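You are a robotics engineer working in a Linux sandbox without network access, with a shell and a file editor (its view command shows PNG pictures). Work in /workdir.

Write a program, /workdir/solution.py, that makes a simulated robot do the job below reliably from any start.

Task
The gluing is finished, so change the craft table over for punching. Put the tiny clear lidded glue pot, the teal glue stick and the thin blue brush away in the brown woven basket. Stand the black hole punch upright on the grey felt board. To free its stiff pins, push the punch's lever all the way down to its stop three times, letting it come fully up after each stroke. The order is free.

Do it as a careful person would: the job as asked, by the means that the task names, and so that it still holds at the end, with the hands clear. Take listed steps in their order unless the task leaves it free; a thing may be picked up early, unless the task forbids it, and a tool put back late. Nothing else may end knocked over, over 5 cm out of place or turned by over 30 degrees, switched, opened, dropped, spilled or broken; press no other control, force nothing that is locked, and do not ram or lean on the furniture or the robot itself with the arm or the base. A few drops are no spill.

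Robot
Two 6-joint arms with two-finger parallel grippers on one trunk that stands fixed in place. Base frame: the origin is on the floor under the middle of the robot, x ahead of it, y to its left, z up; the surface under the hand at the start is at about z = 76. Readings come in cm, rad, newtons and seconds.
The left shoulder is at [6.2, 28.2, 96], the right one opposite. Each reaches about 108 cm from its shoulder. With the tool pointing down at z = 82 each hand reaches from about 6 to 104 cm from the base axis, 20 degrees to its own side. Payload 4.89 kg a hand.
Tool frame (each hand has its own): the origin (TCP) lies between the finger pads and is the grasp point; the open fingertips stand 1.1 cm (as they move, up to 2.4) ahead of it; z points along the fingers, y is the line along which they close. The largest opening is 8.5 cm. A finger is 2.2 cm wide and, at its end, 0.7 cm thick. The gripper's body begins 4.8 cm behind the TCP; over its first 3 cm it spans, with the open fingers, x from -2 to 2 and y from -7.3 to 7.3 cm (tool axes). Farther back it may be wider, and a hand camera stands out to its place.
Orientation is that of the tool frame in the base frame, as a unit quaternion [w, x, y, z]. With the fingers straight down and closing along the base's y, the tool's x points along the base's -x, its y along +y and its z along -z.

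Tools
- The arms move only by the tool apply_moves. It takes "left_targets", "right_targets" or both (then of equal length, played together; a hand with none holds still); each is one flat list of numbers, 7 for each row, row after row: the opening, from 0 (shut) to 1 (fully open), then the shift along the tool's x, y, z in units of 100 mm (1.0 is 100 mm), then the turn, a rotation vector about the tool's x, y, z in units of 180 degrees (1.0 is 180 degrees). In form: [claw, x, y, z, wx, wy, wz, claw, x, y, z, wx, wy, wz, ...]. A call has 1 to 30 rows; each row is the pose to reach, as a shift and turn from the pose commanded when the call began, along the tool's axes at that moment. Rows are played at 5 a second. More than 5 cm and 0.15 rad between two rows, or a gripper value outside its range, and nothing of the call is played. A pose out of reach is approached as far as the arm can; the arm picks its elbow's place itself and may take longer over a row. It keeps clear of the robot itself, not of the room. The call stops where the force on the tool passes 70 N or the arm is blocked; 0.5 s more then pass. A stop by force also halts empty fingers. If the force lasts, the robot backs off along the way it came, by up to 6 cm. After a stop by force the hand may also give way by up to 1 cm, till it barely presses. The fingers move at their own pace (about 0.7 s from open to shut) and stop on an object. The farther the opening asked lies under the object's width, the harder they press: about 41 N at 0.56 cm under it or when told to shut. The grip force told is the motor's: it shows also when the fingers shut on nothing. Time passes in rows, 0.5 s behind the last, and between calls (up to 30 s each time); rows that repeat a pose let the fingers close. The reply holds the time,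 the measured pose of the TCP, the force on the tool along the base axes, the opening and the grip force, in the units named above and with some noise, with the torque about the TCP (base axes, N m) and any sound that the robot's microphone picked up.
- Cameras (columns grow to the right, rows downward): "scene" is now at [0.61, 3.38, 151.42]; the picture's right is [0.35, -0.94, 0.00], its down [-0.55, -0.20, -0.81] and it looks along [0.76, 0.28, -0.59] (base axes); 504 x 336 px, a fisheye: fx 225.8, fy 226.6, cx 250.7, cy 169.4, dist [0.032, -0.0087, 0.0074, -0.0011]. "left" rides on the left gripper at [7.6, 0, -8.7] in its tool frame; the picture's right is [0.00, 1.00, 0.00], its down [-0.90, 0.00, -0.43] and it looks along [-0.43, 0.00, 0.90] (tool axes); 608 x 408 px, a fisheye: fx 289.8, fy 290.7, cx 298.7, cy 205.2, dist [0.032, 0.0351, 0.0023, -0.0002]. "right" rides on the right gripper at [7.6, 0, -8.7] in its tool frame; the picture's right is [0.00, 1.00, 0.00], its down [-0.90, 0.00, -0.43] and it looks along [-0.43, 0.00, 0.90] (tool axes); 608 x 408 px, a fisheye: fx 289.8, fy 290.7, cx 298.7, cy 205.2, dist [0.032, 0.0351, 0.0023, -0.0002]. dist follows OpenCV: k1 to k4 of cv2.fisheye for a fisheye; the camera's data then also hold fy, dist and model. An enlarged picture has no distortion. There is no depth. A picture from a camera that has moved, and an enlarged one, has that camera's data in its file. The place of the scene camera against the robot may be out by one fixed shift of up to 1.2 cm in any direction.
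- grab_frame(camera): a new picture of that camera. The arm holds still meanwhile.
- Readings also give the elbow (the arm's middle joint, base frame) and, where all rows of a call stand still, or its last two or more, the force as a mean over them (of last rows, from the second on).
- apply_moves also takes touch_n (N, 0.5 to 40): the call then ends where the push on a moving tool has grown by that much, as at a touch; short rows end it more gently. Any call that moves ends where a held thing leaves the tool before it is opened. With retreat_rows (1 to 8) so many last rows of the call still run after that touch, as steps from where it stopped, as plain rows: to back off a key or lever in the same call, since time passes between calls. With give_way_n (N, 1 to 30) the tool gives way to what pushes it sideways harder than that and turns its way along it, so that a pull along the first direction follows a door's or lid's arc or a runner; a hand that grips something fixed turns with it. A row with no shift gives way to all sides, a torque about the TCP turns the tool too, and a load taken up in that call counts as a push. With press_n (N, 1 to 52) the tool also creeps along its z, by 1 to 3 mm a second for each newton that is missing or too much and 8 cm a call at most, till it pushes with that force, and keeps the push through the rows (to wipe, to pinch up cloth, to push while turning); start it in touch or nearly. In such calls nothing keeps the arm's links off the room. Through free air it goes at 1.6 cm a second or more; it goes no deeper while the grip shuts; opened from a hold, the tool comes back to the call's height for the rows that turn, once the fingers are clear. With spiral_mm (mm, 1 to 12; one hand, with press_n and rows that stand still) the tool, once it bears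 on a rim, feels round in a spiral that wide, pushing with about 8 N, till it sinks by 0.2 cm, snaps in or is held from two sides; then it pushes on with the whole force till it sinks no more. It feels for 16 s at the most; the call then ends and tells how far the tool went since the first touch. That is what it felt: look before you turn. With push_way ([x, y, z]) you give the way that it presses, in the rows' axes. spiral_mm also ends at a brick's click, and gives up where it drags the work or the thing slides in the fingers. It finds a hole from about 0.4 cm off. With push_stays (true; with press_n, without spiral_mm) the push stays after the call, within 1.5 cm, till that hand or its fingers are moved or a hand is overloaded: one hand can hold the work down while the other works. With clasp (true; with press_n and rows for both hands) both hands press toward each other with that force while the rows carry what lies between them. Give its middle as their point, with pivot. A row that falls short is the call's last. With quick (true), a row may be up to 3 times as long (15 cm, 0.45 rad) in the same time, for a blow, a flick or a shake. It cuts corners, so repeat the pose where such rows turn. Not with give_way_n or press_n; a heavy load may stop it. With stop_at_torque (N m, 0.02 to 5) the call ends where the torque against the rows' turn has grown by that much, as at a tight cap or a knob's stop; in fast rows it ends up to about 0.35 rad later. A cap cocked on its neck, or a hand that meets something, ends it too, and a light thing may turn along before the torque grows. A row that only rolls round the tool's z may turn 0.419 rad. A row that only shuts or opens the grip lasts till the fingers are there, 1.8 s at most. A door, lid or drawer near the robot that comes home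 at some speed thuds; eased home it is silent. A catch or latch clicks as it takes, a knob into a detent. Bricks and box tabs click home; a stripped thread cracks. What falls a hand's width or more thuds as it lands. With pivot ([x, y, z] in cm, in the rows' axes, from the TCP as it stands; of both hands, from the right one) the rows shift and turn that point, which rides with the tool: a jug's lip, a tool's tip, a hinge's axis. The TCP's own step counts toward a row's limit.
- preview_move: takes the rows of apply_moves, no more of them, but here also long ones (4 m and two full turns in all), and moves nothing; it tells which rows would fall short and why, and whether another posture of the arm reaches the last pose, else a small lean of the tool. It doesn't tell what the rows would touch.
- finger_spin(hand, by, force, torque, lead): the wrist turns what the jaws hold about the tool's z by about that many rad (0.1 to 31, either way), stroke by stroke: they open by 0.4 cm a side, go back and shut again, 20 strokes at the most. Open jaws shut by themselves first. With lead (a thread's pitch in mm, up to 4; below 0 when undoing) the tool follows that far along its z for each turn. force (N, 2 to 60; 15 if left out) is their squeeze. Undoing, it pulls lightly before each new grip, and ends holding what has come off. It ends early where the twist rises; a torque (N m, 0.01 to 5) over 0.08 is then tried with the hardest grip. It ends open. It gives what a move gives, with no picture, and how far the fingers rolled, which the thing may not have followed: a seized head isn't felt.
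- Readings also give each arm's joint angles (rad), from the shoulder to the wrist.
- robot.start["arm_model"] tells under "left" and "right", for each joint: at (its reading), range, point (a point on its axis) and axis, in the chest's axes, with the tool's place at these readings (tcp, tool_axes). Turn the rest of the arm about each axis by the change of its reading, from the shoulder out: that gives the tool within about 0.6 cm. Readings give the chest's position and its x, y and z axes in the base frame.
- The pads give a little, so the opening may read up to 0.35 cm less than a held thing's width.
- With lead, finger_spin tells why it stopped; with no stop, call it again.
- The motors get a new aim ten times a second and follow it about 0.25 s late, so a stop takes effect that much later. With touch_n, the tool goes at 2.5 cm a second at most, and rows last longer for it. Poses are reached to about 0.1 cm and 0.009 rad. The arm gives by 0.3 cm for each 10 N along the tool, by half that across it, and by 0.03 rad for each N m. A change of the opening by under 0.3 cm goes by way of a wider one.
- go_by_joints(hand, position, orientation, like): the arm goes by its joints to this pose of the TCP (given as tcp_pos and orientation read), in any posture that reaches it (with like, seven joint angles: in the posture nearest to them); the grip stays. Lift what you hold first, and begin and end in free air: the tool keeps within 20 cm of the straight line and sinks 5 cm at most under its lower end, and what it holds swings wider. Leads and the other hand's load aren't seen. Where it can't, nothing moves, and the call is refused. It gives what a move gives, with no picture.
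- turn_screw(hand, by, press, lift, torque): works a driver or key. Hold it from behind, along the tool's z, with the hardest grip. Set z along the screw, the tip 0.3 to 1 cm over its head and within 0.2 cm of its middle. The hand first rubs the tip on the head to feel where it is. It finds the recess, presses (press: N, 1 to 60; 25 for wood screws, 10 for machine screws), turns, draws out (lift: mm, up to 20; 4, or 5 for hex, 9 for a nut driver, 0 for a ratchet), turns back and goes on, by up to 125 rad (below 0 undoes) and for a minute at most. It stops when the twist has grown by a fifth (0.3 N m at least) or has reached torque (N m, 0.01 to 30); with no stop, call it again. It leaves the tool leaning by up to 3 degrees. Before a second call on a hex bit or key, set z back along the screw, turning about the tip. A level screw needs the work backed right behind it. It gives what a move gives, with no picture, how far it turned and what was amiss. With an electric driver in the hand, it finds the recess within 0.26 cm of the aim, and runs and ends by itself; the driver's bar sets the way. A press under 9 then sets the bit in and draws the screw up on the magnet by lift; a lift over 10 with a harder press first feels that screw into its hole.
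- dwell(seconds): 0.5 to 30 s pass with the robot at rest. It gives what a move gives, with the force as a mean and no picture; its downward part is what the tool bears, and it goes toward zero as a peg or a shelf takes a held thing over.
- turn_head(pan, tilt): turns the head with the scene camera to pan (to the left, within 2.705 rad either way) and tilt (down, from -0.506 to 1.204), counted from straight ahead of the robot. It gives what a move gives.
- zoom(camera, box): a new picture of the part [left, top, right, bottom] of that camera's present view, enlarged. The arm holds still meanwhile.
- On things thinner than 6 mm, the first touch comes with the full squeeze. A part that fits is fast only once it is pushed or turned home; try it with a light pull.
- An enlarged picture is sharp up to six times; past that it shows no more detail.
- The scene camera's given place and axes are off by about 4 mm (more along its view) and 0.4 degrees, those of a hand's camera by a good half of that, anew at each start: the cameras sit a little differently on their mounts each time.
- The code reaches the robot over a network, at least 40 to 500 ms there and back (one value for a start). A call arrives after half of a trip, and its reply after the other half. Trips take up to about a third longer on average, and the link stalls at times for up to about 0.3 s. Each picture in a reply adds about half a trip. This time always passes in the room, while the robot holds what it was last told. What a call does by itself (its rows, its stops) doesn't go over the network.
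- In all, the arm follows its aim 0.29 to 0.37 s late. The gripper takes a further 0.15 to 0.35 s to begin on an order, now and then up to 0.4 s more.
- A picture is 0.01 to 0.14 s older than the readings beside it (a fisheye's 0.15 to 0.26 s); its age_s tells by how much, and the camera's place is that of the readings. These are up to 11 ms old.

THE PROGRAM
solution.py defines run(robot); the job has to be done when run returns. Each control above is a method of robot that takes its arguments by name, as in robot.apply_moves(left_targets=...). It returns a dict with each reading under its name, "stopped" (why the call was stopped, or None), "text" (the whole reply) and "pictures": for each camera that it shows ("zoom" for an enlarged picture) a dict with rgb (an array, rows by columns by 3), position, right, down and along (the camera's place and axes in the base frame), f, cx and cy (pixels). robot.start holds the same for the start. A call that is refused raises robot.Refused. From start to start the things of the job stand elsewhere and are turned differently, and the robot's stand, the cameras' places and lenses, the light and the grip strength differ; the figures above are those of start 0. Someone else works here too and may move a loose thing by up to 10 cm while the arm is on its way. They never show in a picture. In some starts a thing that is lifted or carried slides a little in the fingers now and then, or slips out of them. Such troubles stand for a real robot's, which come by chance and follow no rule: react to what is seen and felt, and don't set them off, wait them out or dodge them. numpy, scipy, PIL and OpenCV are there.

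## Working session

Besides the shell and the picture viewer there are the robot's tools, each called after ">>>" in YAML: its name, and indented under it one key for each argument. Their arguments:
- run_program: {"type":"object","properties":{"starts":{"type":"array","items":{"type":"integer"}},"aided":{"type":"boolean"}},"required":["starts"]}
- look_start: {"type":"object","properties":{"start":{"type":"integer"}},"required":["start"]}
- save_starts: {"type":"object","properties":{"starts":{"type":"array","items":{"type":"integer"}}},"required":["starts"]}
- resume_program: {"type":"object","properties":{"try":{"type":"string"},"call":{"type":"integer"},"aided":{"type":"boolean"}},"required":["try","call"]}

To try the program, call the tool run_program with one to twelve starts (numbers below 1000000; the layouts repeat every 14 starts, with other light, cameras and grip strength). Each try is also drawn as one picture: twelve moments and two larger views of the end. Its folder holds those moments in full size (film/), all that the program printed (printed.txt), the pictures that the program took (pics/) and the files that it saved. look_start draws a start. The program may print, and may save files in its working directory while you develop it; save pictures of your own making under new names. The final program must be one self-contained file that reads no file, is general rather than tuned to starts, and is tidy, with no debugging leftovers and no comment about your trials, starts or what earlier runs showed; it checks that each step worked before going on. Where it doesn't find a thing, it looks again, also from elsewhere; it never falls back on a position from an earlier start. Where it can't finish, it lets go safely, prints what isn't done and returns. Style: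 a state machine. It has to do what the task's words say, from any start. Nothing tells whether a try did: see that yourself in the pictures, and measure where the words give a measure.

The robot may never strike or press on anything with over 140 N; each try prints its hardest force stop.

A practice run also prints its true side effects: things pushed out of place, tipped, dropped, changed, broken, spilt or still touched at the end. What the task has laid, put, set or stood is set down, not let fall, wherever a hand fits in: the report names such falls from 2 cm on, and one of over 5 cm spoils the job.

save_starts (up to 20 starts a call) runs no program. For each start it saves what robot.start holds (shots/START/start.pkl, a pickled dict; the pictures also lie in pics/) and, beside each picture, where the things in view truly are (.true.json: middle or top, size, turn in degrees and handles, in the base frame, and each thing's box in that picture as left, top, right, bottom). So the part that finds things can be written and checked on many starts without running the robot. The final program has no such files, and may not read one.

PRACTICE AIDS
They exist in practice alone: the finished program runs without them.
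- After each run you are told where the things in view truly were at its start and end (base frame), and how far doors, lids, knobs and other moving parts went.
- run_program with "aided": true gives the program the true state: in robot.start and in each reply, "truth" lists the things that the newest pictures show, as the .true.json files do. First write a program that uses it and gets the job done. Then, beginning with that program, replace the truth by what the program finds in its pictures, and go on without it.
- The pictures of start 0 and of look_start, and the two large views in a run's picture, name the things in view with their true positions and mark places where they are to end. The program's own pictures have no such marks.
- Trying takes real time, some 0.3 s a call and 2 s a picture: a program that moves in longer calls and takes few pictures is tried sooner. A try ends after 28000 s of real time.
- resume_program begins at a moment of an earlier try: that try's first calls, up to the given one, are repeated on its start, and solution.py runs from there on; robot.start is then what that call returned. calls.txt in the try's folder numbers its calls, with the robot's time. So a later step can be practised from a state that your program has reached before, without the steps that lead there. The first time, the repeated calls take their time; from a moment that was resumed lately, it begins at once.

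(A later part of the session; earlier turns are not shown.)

View /workdir/dev/m0.png

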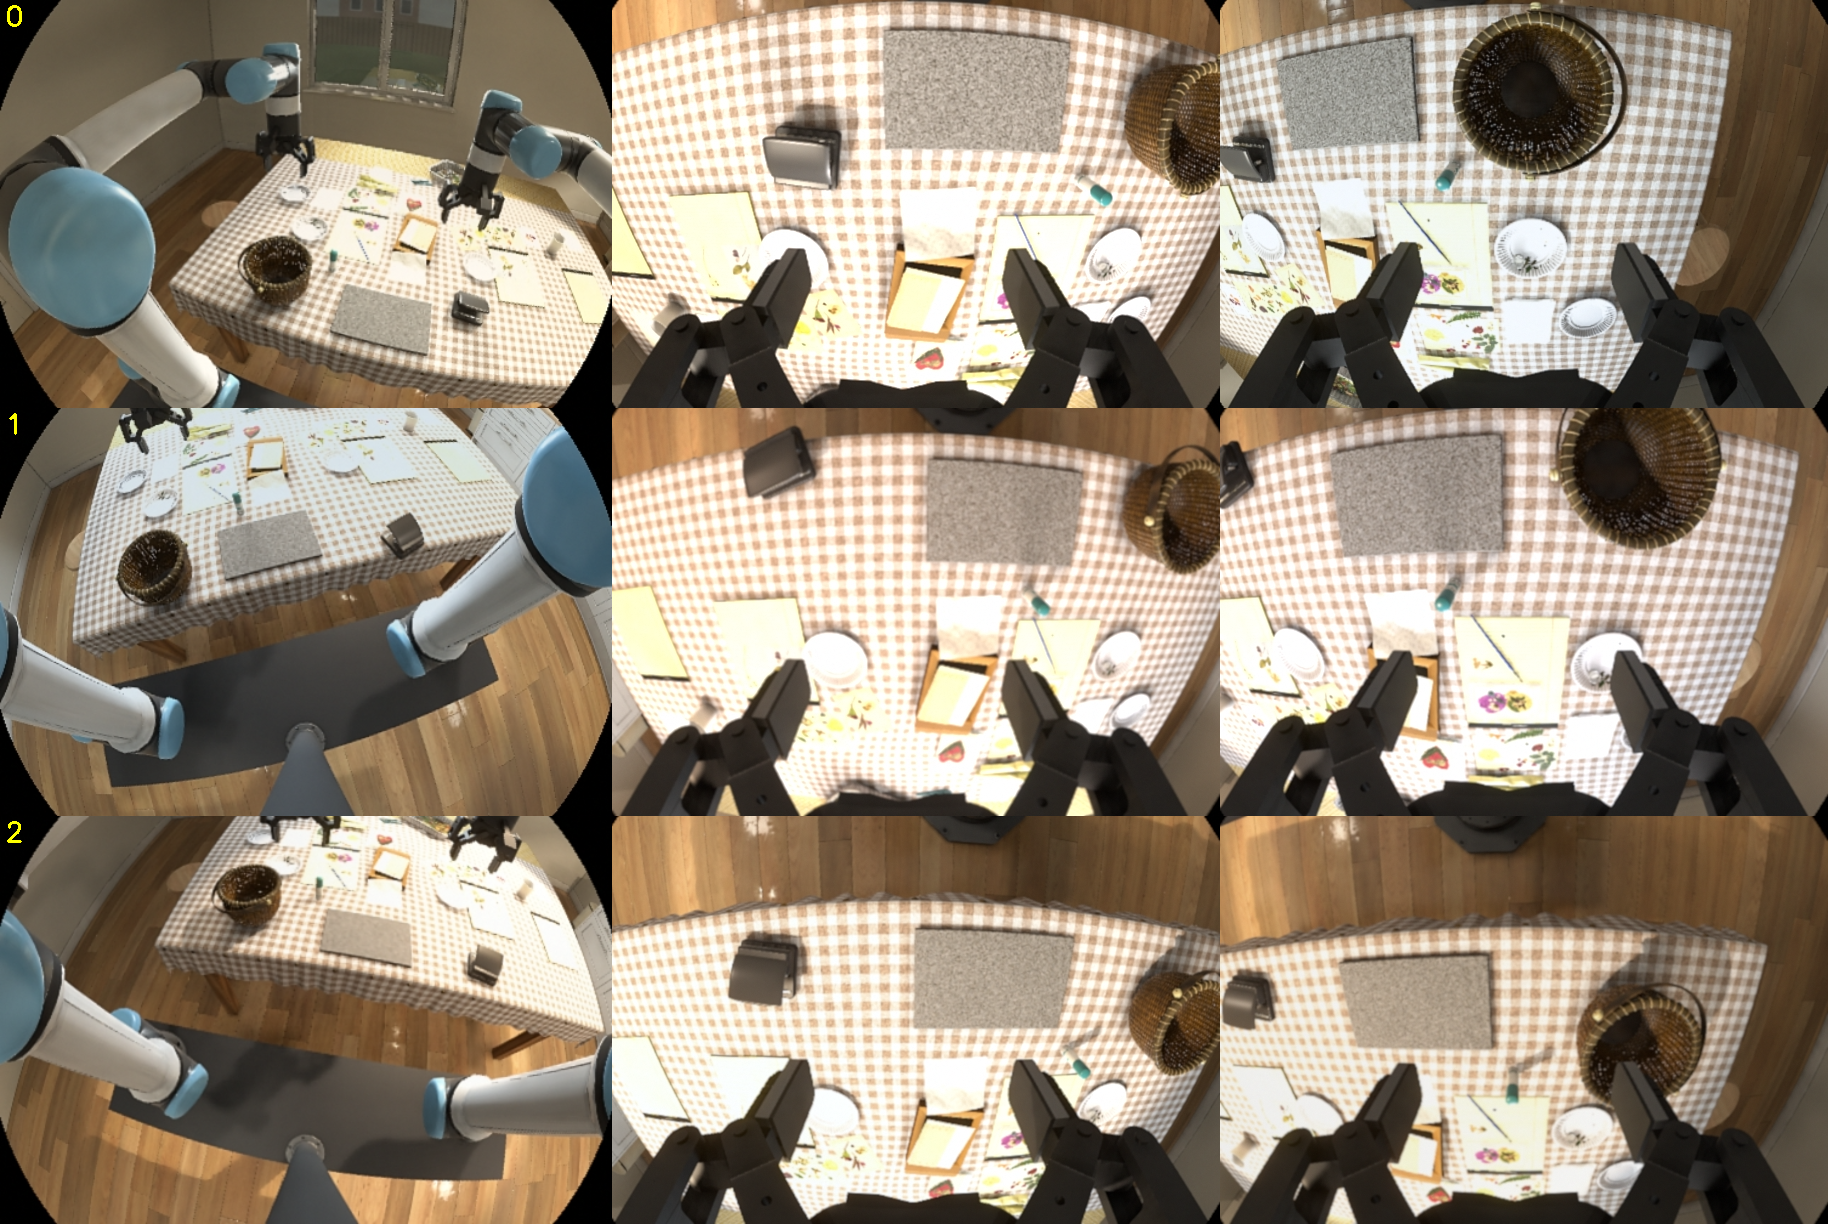

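View /workdir/dev/m1.png

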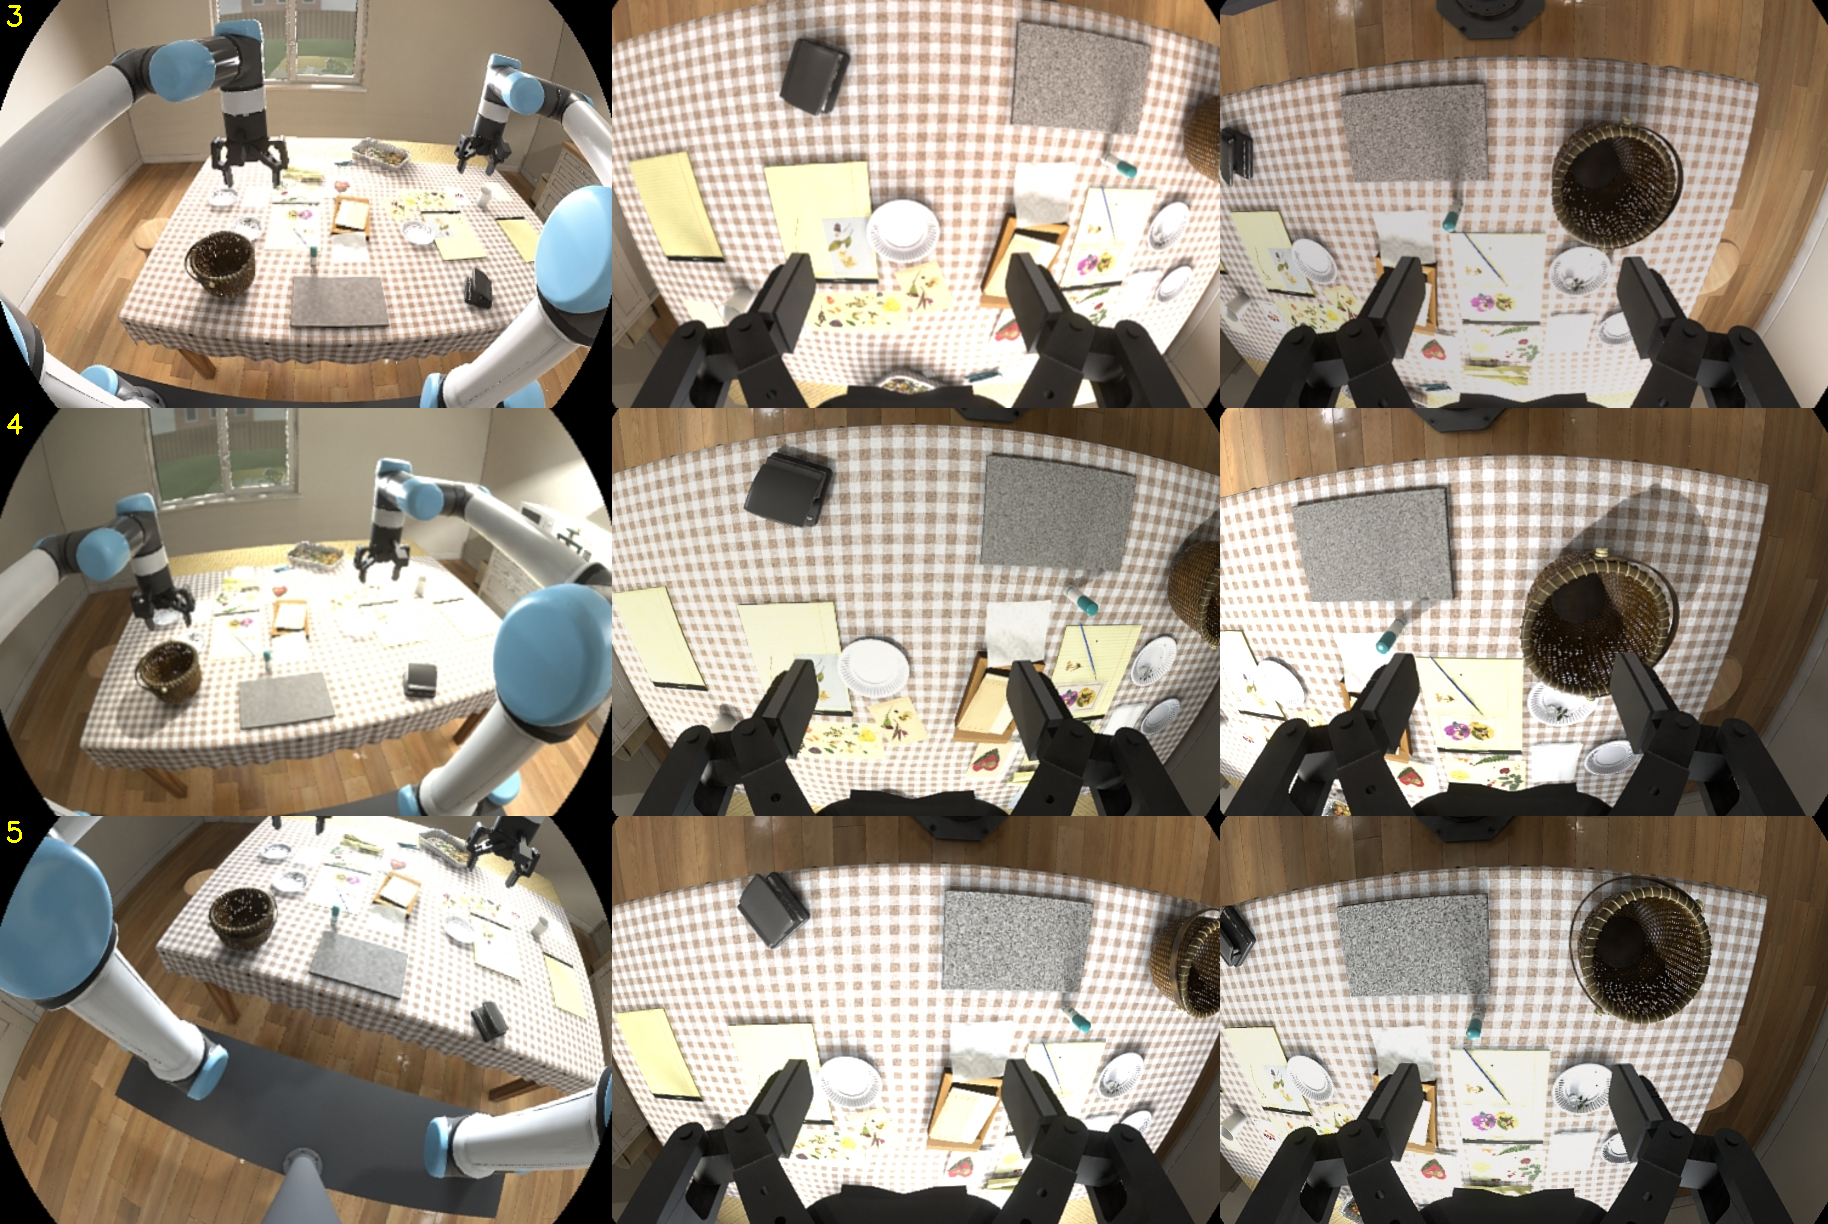

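View /workdir/dev/m2.png

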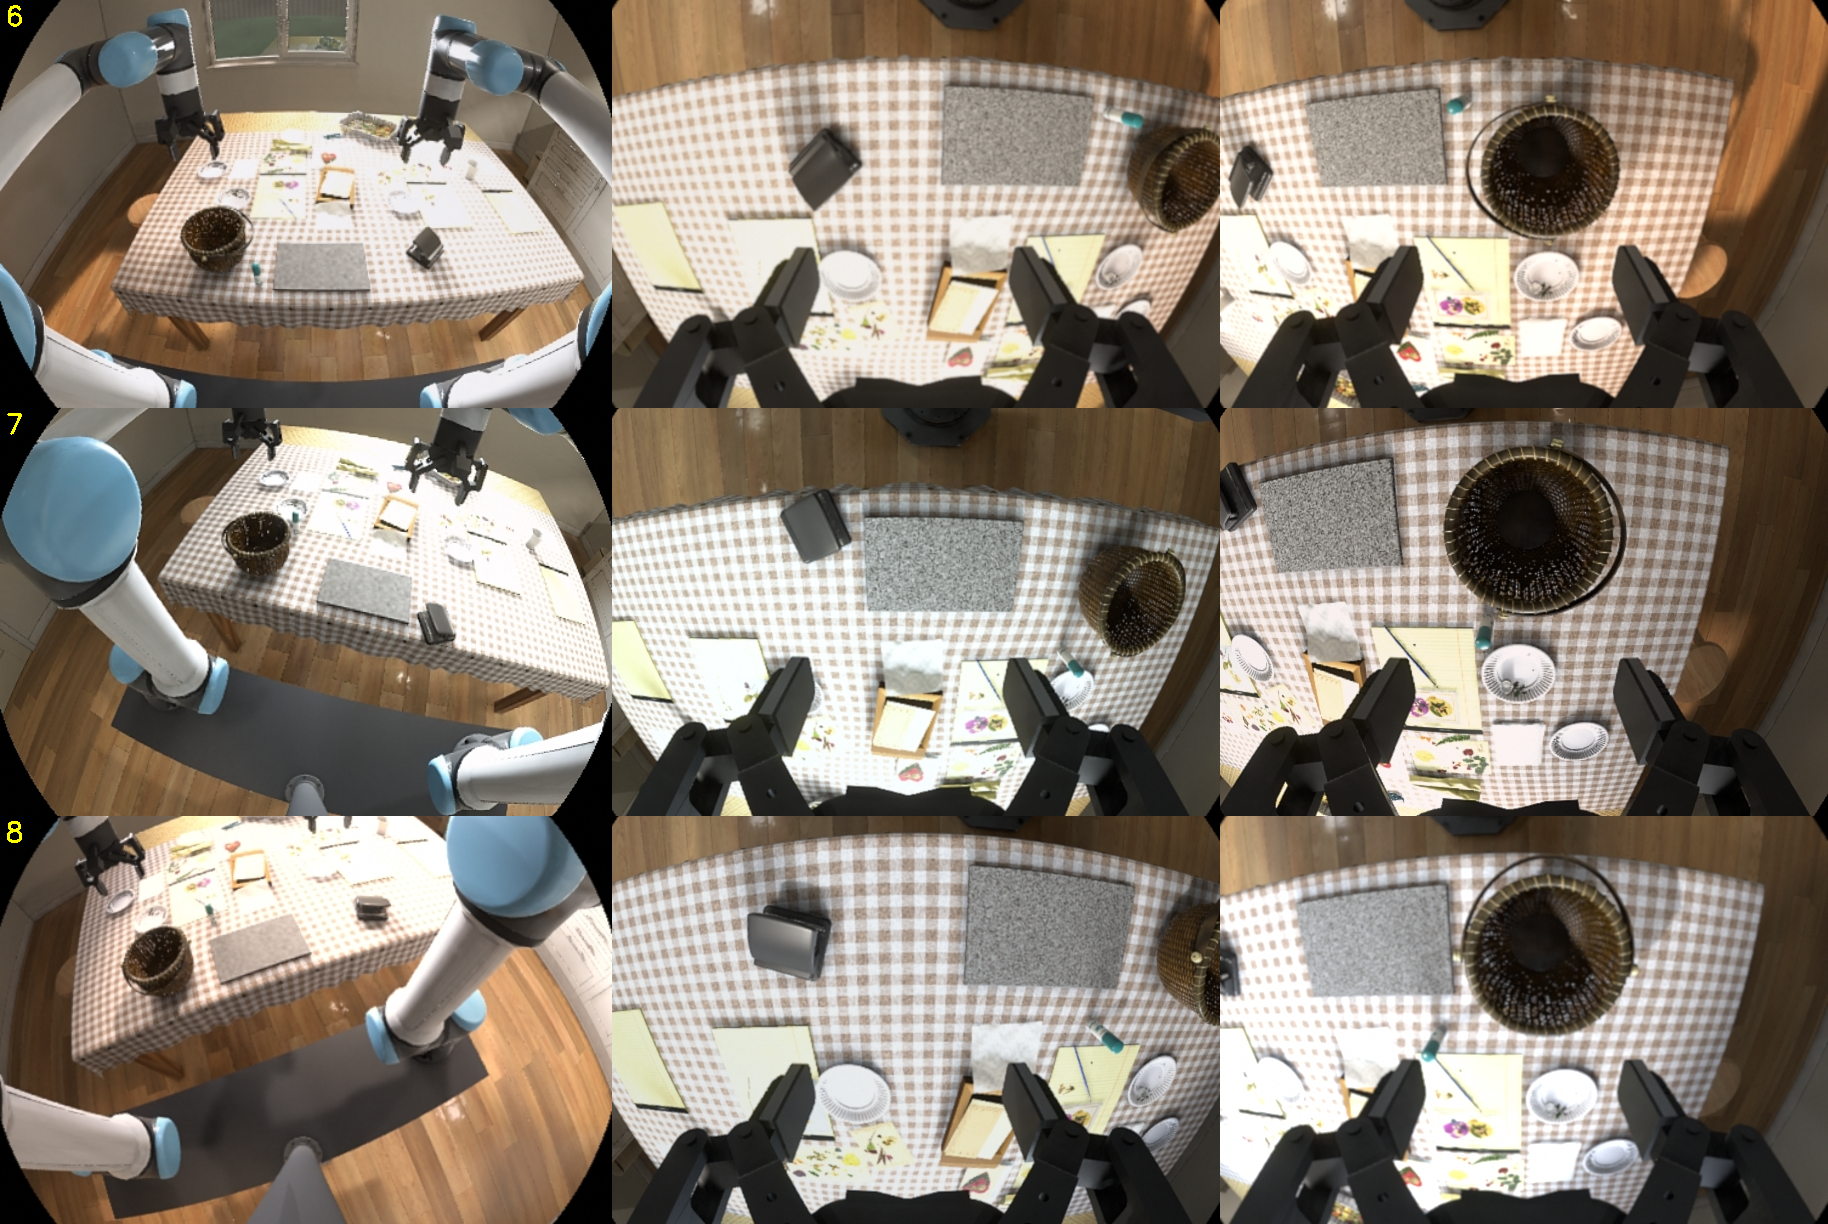

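View /workdir/dev/m3.png

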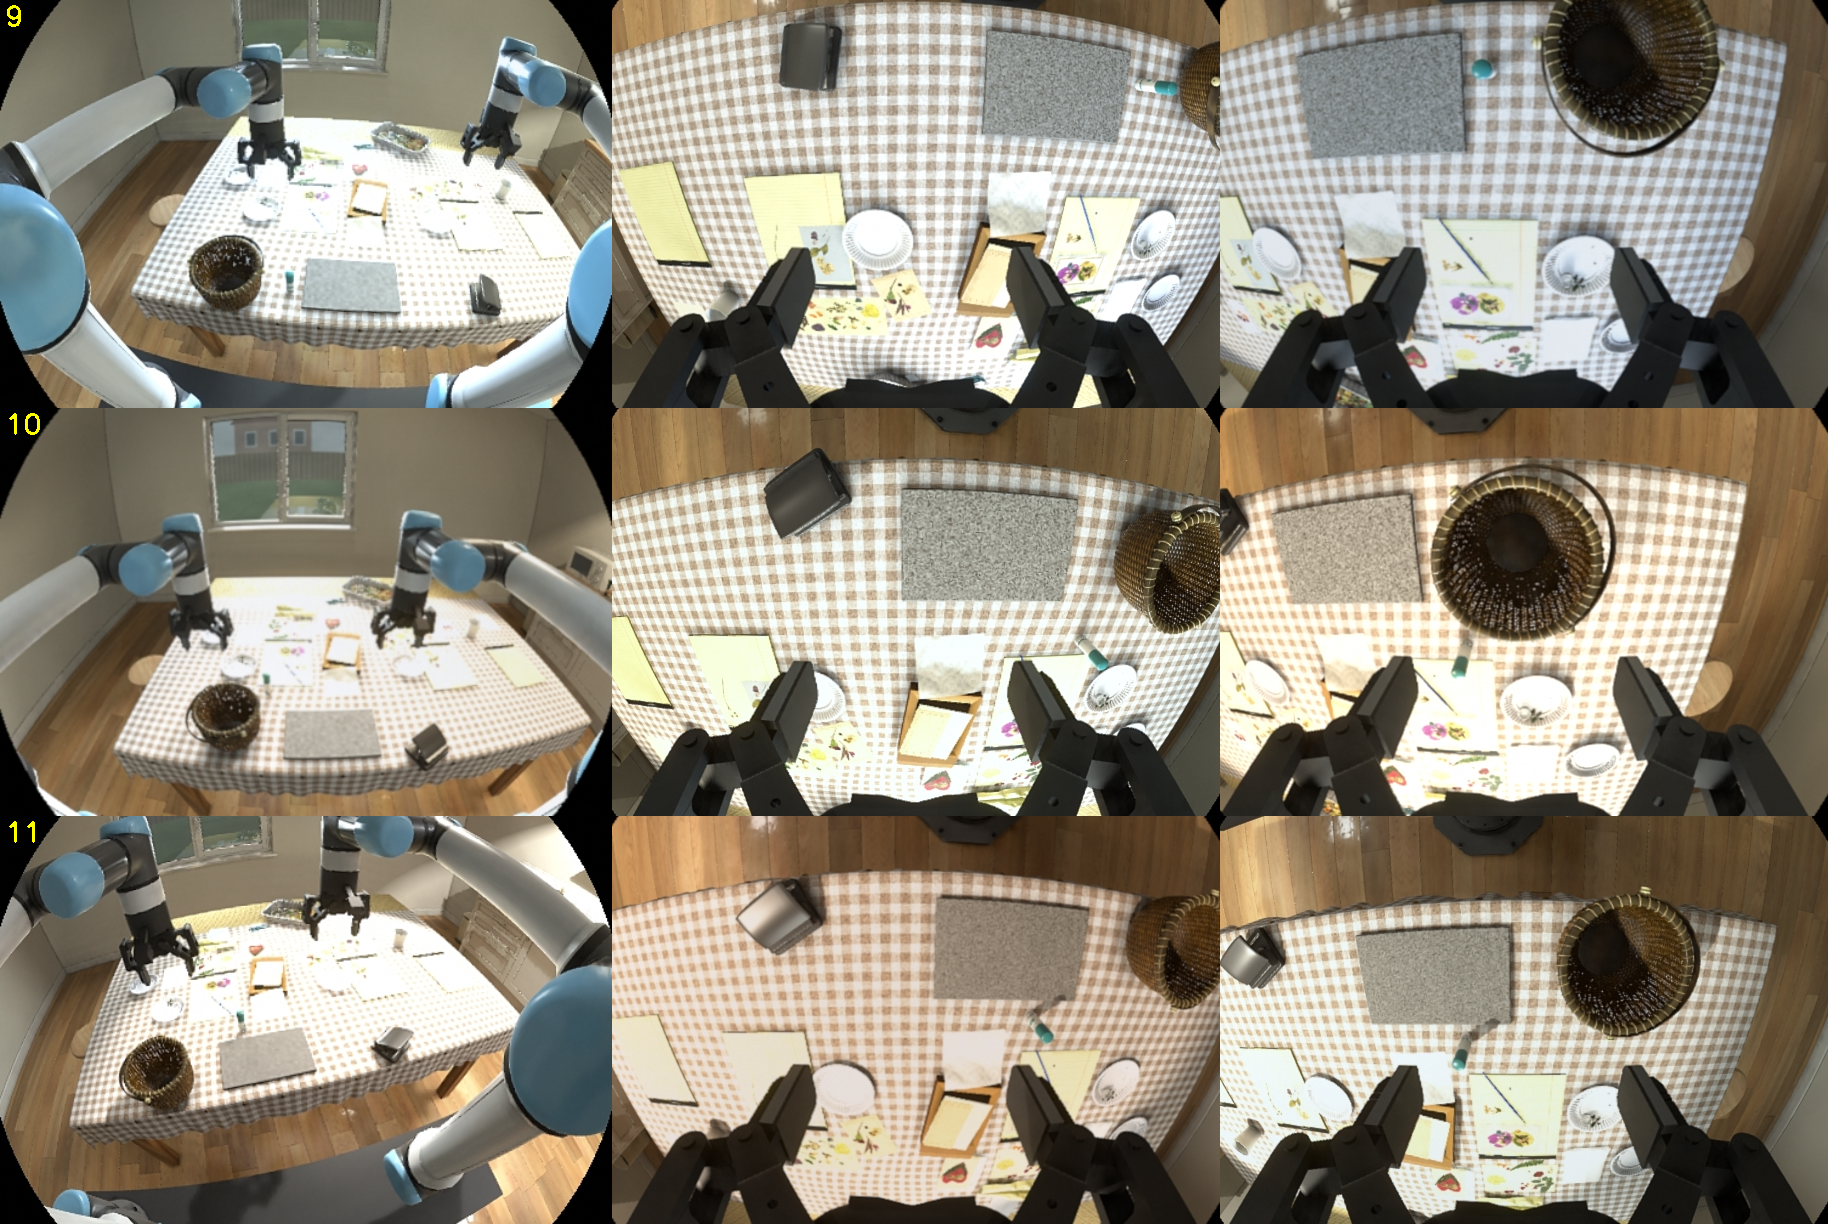

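```bash
cd /workdir; cat > dev/lib.py <<'E'
import math, pickle
import numpy as np, cv2
from scipy.spatial.transform import Rotation as Rot

def down(yaw=0.0, pitch=0.0, roll=0.0):
    """tool pointing down; yaw about base z; pitch about tool y (positive: fingers swing to the tool's +x, the camera side)"""
    R0=np.array([[-1.,0,0],[0,1,0],[0,0,-1]])
    return Rot.from_euler('z',yaw).as_matrix()@R0@Rot.from_euler('y',pitch).as_matrix()@Rot.from_euler('x',roll).as_matrix()

class Bot:
    def __init__(s,robot):
        s.r=robot; s.last=robot.start; s.grip={h:min(1,robot.start[h+'_gripper_width']/8.5) for h in('left','right')}; s.truth={}; s.n=0; s.shots=[]
        s.note(robot.start)
    def note(s,rep):
        if 'left_tcp_pos' in rep: s.last=rep
        tr=rep.get('truth')
        if tr:
            if isinstance(tr,dict): tr=tr.get('things',tr)
            for t in tr:
                if 'top' not in t: s.truth[t['name']]=t
        return rep
    def pose(s,h):
        q=s.last[h+'_orientation']
        return np.array(s.last[h+'_tcp_pos'],float),Rot.from_quat([q[1],q[2],q[3],q[0]]).as_matrix()
    def move(s,h,p=None,R=None,g=None,step=4.0,turn=0.13,hold=0,**kw):
        if g is not None: s.grip[h]=g
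        p0,R0=s.pose(h)
        p=p0 if p is None else np.array(p,float); R=R0 if R is None else R
        while True:
            p0,R0=s.pose(h)
            d=R0.T@(p-p0); w=Rot.from_matrix(R0.T@R).as_rotvec()
            n=max(1,math.ceil(max(np.linalg.norm(d)/step,np.linalg.norm(w)/turn)))
            rows=[[s.grip[h],*(d*k/n/10),*(w*k/n/np.pi)] for k in range(1,n+1)]
            rows+= [rows[-1]]*hold
            rep=s.note(s.r.apply_moves(**{h+'_targets':[float(v) for r in rows[:30] for v in r]},**kw))
            if rep['stopped'] or len(rows)<=30: break
        if rep['stopped']: print('STOP',rep['stopped'])
        return rep
    def shot(s,cam,tag,box=None):
        rep=s.note(s.r.grab_frame(camera=cam) if box is None else s.r.zoom(camera=cam,box=[float(b) for b in box]))
        pic=rep['pictures'][cam if box is None else 'zoom']
        pickle.dump({'pic':pic,'truth':dict(s.truth),'last':{k:v for k,v in s.last.items() if k not in('pictures','truth')}},open(f'{tag}.pkl','wb'))
        return pic
    def aim(s,h,target,dist,yaw,tilt):
        """camera looks at target from dist; tilt from the vertical, heading yaw"""
        R=down(yaw,0.445-tilt)
        al=R@np.array([-0.43,0,0.903])
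        cam=np.array(target)-dist*al
        return cam-R@np.array([7.6,0,-8.7]),R
E
cat > dev/ex1.py <<'E'
def run(robot):
    b=Bot(robot)
    print(type(robot.start.get('truth')), [m for m in dir(robot) if not m.startswith('_')])
    T=b.truth
    pc=np.array(T['hole punch']['centre']); pc[2]=79
    yaw=math.radians(T['hole punch']['yaw'])+math.pi/2
    h='right'
    for i,(dy,tilt,dist) in enumerate([(0,0,26),(0,0.8,28),(math.pi/2,0.8,28),(math.pi/2,1.1,30),(-math.pi/2,0.9,28),(-math.pi*0.8,0.8,28)]):
        p,R=b.aim(h,pc,dist,yaw+dy,tilt)
        p0,R0=b.pose(h)
        b.move(h,[p0[0],p0[1],105]); 
        if i==4: b.move(h,R=down(0))
        b.move(h,[p[0],p[1],105],R)
        rep=b.move(h,p,R)
        print(i,p,rep[h+'_tcp_pos'],rep[h+'_joint angles'], list(rep.get('pictures',{})))
        if i==0: print(rep['text'])
        b.shot(h,f'punch{i}')
        z=b.shot(h,f'punchz{i}',[200,130,400,280])
        if i==0: print({k:(v.shape if k=='rgb' else v) for k,v in z.items()})
    p0,R0=b.pose(h); b.move(h,[p0[0],p0[1],110])
    h='left'
    for name,dist in [('woven basket',36),('glue pot',22),('glue brush',28),('glue stick',28)]:
        c=np.array(T[name]['centre'])
        for i,(tilt) in enumerate([0.0,0.6]):
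            p,R=b.aim(h,c,dist+(6 if i and name!='glue pot' else 0),-0.5 if name=='glue pot' else 0,tilt)
            p0,R0=b.pose(h)
            b.move(h,[p0[0],p0[1],105]); b.move(h,[p[0],p[1],105],R)
            rep=b.move(h,p,R)
            print(name,p,rep[h+'_tcp_pos'],rep[h+'_joint angles'])
            n=name.split()[-1]
            b.shot(h,f'{n}{i}')
            if n=='pot': b.shot(h,f'{n}z{i}',[250,165,350,245])
            else: b.shot(h,f'{n}z{i}',[170,105,430,305])
    p0,R0=b.pose(h); b.move(h,[p0[0],p0[1],110])
E
cat dev/lib.py dev/ex1.py > solution.py
```

```text
(no output)
```

>>> run_program:
  starts: [0]
  aided: true

```text
start 0: the program ran to its end; ended at 78 s after 73 calls; force stops 0; side effects: none; picture: runs/002_start0/film.png
truly, at the start (base frame, cm): glue stick middle [63.4, 17.2, 80.8], turned 177.0 degrees; woven basket middle [49.6, 31.1, 83.3], turned -3.0 degrees; glue pot middle [84.1, 29.2, 77.2], turned -178.0 degrees; glue brush middle [78.3, 9.6, 76.6], turned 32.0 degrees; hole punch middle [59.5, -32.6, 77.9], turned -99.0 degrees; felt ironing board top [49.0, -4.0, 77.2], turned -90.0 degrees; hole punch lever middle [58.5, -32.4, 81.8], turned to -0.0 degrees (shut 0.0, open 16.0); basket handle middle [49.8, 38.3, 88.6], turned to 97.0 degrees (shut -97.0, open 97.0); felt ironing board middle [49.0, -4.0, 76.6], turned -90.0 degrees; paper towel middle [72.4, -9.6, 76.7], its own corners [[78.7, -2.5, 77.3], [65.4, -3.4, 76.2], [66.3, -16.8, 76.2], [79.0, -15.8, 79.2]], 98% lying open
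truly, at the end (base frame, cm): glue stick middle [63.4, 17.2, 80.8], turned 177.0 degrees; woven basket middle [49.6, 31.1, 83.3], turned -3.0 degrees; glue pot middle [84.1, 29.2, 77.2], turned -178.0 degrees; glue brush middle [78.3, 9.6, 76.6], turned 32.0 degrees; hole punch middle [59.5, -32.6, 77.9], turned -99.0 degrees; felt ironing board top [49.0, -4.0, 77.2], turned -90.0 degrees; hole punch lever middle [58.5, -32.4, 81.8], turned to -0.0 degrees (shut 0.0, open 16.0); basket handle middle [49.8, 38.3, 88.6], turned to 97.0 degrees (shut -97.0, open 97.0); paper plate middle [81.2, -39.3, 76.7], turned 180.0 degrees; paper towel middle [72.4, -9.6, 76.7], its own corners [[78.7, -2.5, 77.3], [65.4, -3.4, 76.2], [66.3, -16.8, 76.2], [79.0, -15.8, 79.2]], 98% lying open; felt ironing board middle [49.0, -4.0, 76.6], turned -90.0 degrees; leaf crumb middle [75.0, 10.6, 76.4], turned -180.0 degrees; embossed kraft card middle [90.5, -14.4, 78.9], turned 166.0 degrees; envelope middle [90.4, -12.2, 78.8], turned 164.0 degrees; kraft card box middle [88.4, -11.7, 77.3], turned 171.0 degrees; mounting card middle [87.9, -11.7, 76.4], turned 172.0 degrees
truly, parts that move: hole punch lever turns from 0 (shut) to 16 (open) degrees: -0 at the start, -0 to -0 on the way, -0 at the end; basket handle turns from -97 (shut) to 97 (open) degrees: 97 at the start, 97 to 97 on the way, 97 at the end; glue pot lid turns from 0 (shut) to 150 (open) degrees: -0 at the start, -0 to -0 on the way, -0 at the end
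03, 0.02]
left_gripper_width: 8.52
left_finger_force: 0.0
left_joint angles: [-0.012, -0.019, 0.0, 1.48, 1.463, 1.571, -0.012]
left_elbow: [5.0, 41.24, 138.37]
right_tcp_pos: [62.48, -33.18, 93.57]
right_orientation: [-0.223, 0.079, 0.971, 0.018]
right_force: [0.3, -0.3, 0.2]
right_wrist_torque: [-0.02, -0.01, -0.01]
right_gripper_width: 8.52
right_finger_force: 0.0
right_joint angles: [-0.094, 0.496, 0.0, 1.433, 1.478, 1.541, 0.061]
right_elbow: [26.23, -43.39, 133.5]
right joints allow a turn about the tool's z of: [2.967, -2.967]
chest position: [-0.0, 0.01, 96.0]
chest axes: [[1.0, 0.0, 0.0001], [0.0, 1.0, 0.0], [-0.0001, 0.0, 1.0]]
head pan, tilt: [0.353, 0.632]
{'position': array([ 59.46, -32.68, 104.67]), 'right': array([ 1.632e-01,  9.866e-01, -5.000e-04]), 'down': array([ 0.9866, -0.1632, -0.0039]), 'along': array([-3.9e-03,  1.0e-04, -1.0e+00]), 'f': 832.3, 'cx': 299.5, 'cy': 304.4, 'age_s': 0.24, 'rgb': (608, 608, 3)}
1 [ 49.69463607 -31.04698292  93.00662815] [49.61, -30.77, 92.92] [-0.024, -0.084, 0.0, 2.382, 2.646, 1.616, 0.12] []
2 [ 57.94698292 -42.40536393  93.00662815] [57.93, -42.44, 93.02] [-0.435, 0.161, 0.0, 1.981, 2.035, 1.232, -1.868] []
3 [ 57.09003438 -47.8159241   90.35560741] [56.91, -47.82, 90.37] [-0.654, 0.257, 0.0, 1.976, 1.878, 1.005, -2.175] []
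4 [ 61.2640054  -21.46250826  91.94554822] [61.45, -21.41, 91.64] [0.288, 0.471, 0.0, 1.587, 1.847, 1.972, 2.061] []
5 [ 68.34554659 -28.0929689   93.00662815] [68.27, -27.86, 93.02] [0.066, 0.604, 0.0, 1.281, 1.553, 1.712, 2.761] []
woven basket [ 52.73576917  31.1        108.18136282] [52.75, 31.05, 108.09] [-0.044, 0.201, 0.0, 1.456, 1.215, 1.588, -0.04]
woven basket [ 34.75348661  31.1        110.56080916] [34.69, 31.07, 110.66] [-0.103, -0.639, 0.0, 2.136, 1.653, 1.552, -0.101]
glue pot [86.84475956 27.70053102 88.07920235] [82.83, 27.97, 98.0] [0.058, 1.185, 0.0, 0.077, 0.895, 1.731, -0.374]
glue pot [80.97448125 30.90747868 87.94498977] [80.95, 31.03, 87.96] [-0.059, 0.675, 0.0, 1.393, 2.203, 1.487, -0.559]
glue brush [81.43112213  9.6        93.48012826] [81.25, 16.45, 103.77] [0.147, 1.108, 0.0, 0.079, 0.941, 1.536, -0.014]
glue brush [67.96748811  9.6        97.2544814 ] [67.99, 9.78, 97.47] [0.304, 0.457, 0.0, 1.487, 2.096, 1.62, 0.3]
glue stick [66.53112213 17.2        97.68012826] [66.41, 17.42, 97.88] [0.154, 0.661, 0.0, 1.052, 1.267, 1.504, 0.138]
glue stick [ 53.06748811  17.2        101.4544814 ] [53.1, 17.08, 101.48] [0.251, 0.045, 0.0, 1.906, 2.101, 1.609, 0.246]
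```

```bash
cd /workdir; ls runs/002_start0 runs/002_start0/pics | head -80; head -c 600 runs/002_start0/printed.txt; cat > dev/tile.py <<'E'
import sys,pickle,cv2,numpy as np
out=sys.argv[1]; cols=int(sys.argv[2]); W=int(sys.argv[3])
ims=[]
for f in sys.argv[4:]:
    g=1
    if ':' in f: f,g=f.split(':'); g=float(g)
    im=pickle.load(open(f,'rb'))['pic']['rgb'][:,:,::-1] if f.endswith('pkl') else cv2.imread(f)
    if g!=1: im=(255*(im/255.)**g).astype(np.uint8)
    im=cv2.resize(im,(W,int(W*im.shape[0]/im.shape[1])),interpolation=cv2.INTER_AREA if W<im.shape[1] else cv2.INTER_CUBIC)
    cv2.putText(im,'/'.join(f.split('/')[-1:])[:-4],(3,14),0,0.5,(0,255,255),1)
    ims.append(im)
H=max(i.shape[0] for i in ims)
ims=[np.pad(i,((0,H-i.shape[0]),(0,0),(0,0))) for i in ims]
while len(ims)%cols: ims.append(ims[0]*0)
cv2.imwrite(out,np.vstack([np.hstack(ims[i:i+cols]) for i in range(0,len(ims),cols)]))
E
R=runs/002_start0; python3 dev/tile.py dev/t.png 3 600 $(for i in 0 1 2 3 4 5; do echo $R/punchz$i.pkl:0.6; done);  python3 dev/tile.py dev/t2.png 3 600 $R/basketz0.pkl:0.6 $R/basketz1.pkl:0.6 $R/potz0.pkl $R/potz1.pkl $R/brushz1.pkl $R/stickz1.pkl
```

```text
runs/002_start0:
basket0.pkl
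basket1.pkl
basketz0.pkl
basketz1.pkl
brush0.pkl
brush1.pkl
brushz0.pkl
brushz1.pkl
calls.txt
film
film.png
pics
pot0.pkl
pot1.pkl
potz0.pkl
potz1.pkl
printed.txt
punch0.pkl
punch1.pkl
punch2.pkl
punch3.pkl
punch4.pkl
punch5.pkl
punchz0.pkl
punchz1.pkl
punchz2.pkl
punchz3.pkl
punchz4.pkl
punchz5.pkl
solution.py
stick0.pkl
stick1.pkl
stickz0.pkl
stickz1.pkl

runs/002_start0/pics:
000_left.json
000_left.png
000_right.json
000_right.png
000_scene.json
000_scene.png
004_right.json
004_right.png
005_zoom.json
005_zoom.png
010_right.json
010_right.png
011_zoom.json
011_zoom.png
016_right.json
016_right.png
017_zoom.json
017_zoom.png
022_right.json
022_right.png
023_zoom.json
023_zoom.png
030_right.json
030_right.png
031_zoom.json
031_zoom.png
036_right.json
036_right.png
037_zoom.json
037_zoom.png
043_left.json
043_left.png
044_zoom.json
044_zoom.png
049_left.json
049_left.png
050_zoom.json
050_zoom.png
055_left.json
055_left.png
056_zoom.json
056_zoom.png
060_left.json
<class 'list'> ['Refused', 'start']
0 [ 62.59142537 -33.08963368  93.87981962] [62.48, -33.18, 93.57] [-0.094, 0.496, 0.0, 1.433, 1.478, 1.541, 0.061] []
clock: 4.5
left_tcp_pos: [54.33, 29.15, 118.54]
left_orientation: [0.0, 0.0, 1.0, 0.0]
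left_force: [0.1, 0.3, -0.7]
left_wrist_torque: [-0.03, -0.03, 0.02]
left_gripper_width: 8.52
left_finger_force: 0.0
left_joint angles: [-0.012, -0.019, 0.0, 1.48, 1.463, 1.571, -0.012]
left_elbow: [5.0, 41.24, 138.37]
right_tcp_pos: [62.48, -33.18, 93.57]
right_orientation: [-0.223, 0.079, 0.971, 0.018]
right_force: [0.3, -0.3, 0.2]
right_wrist_torque: [-0
```

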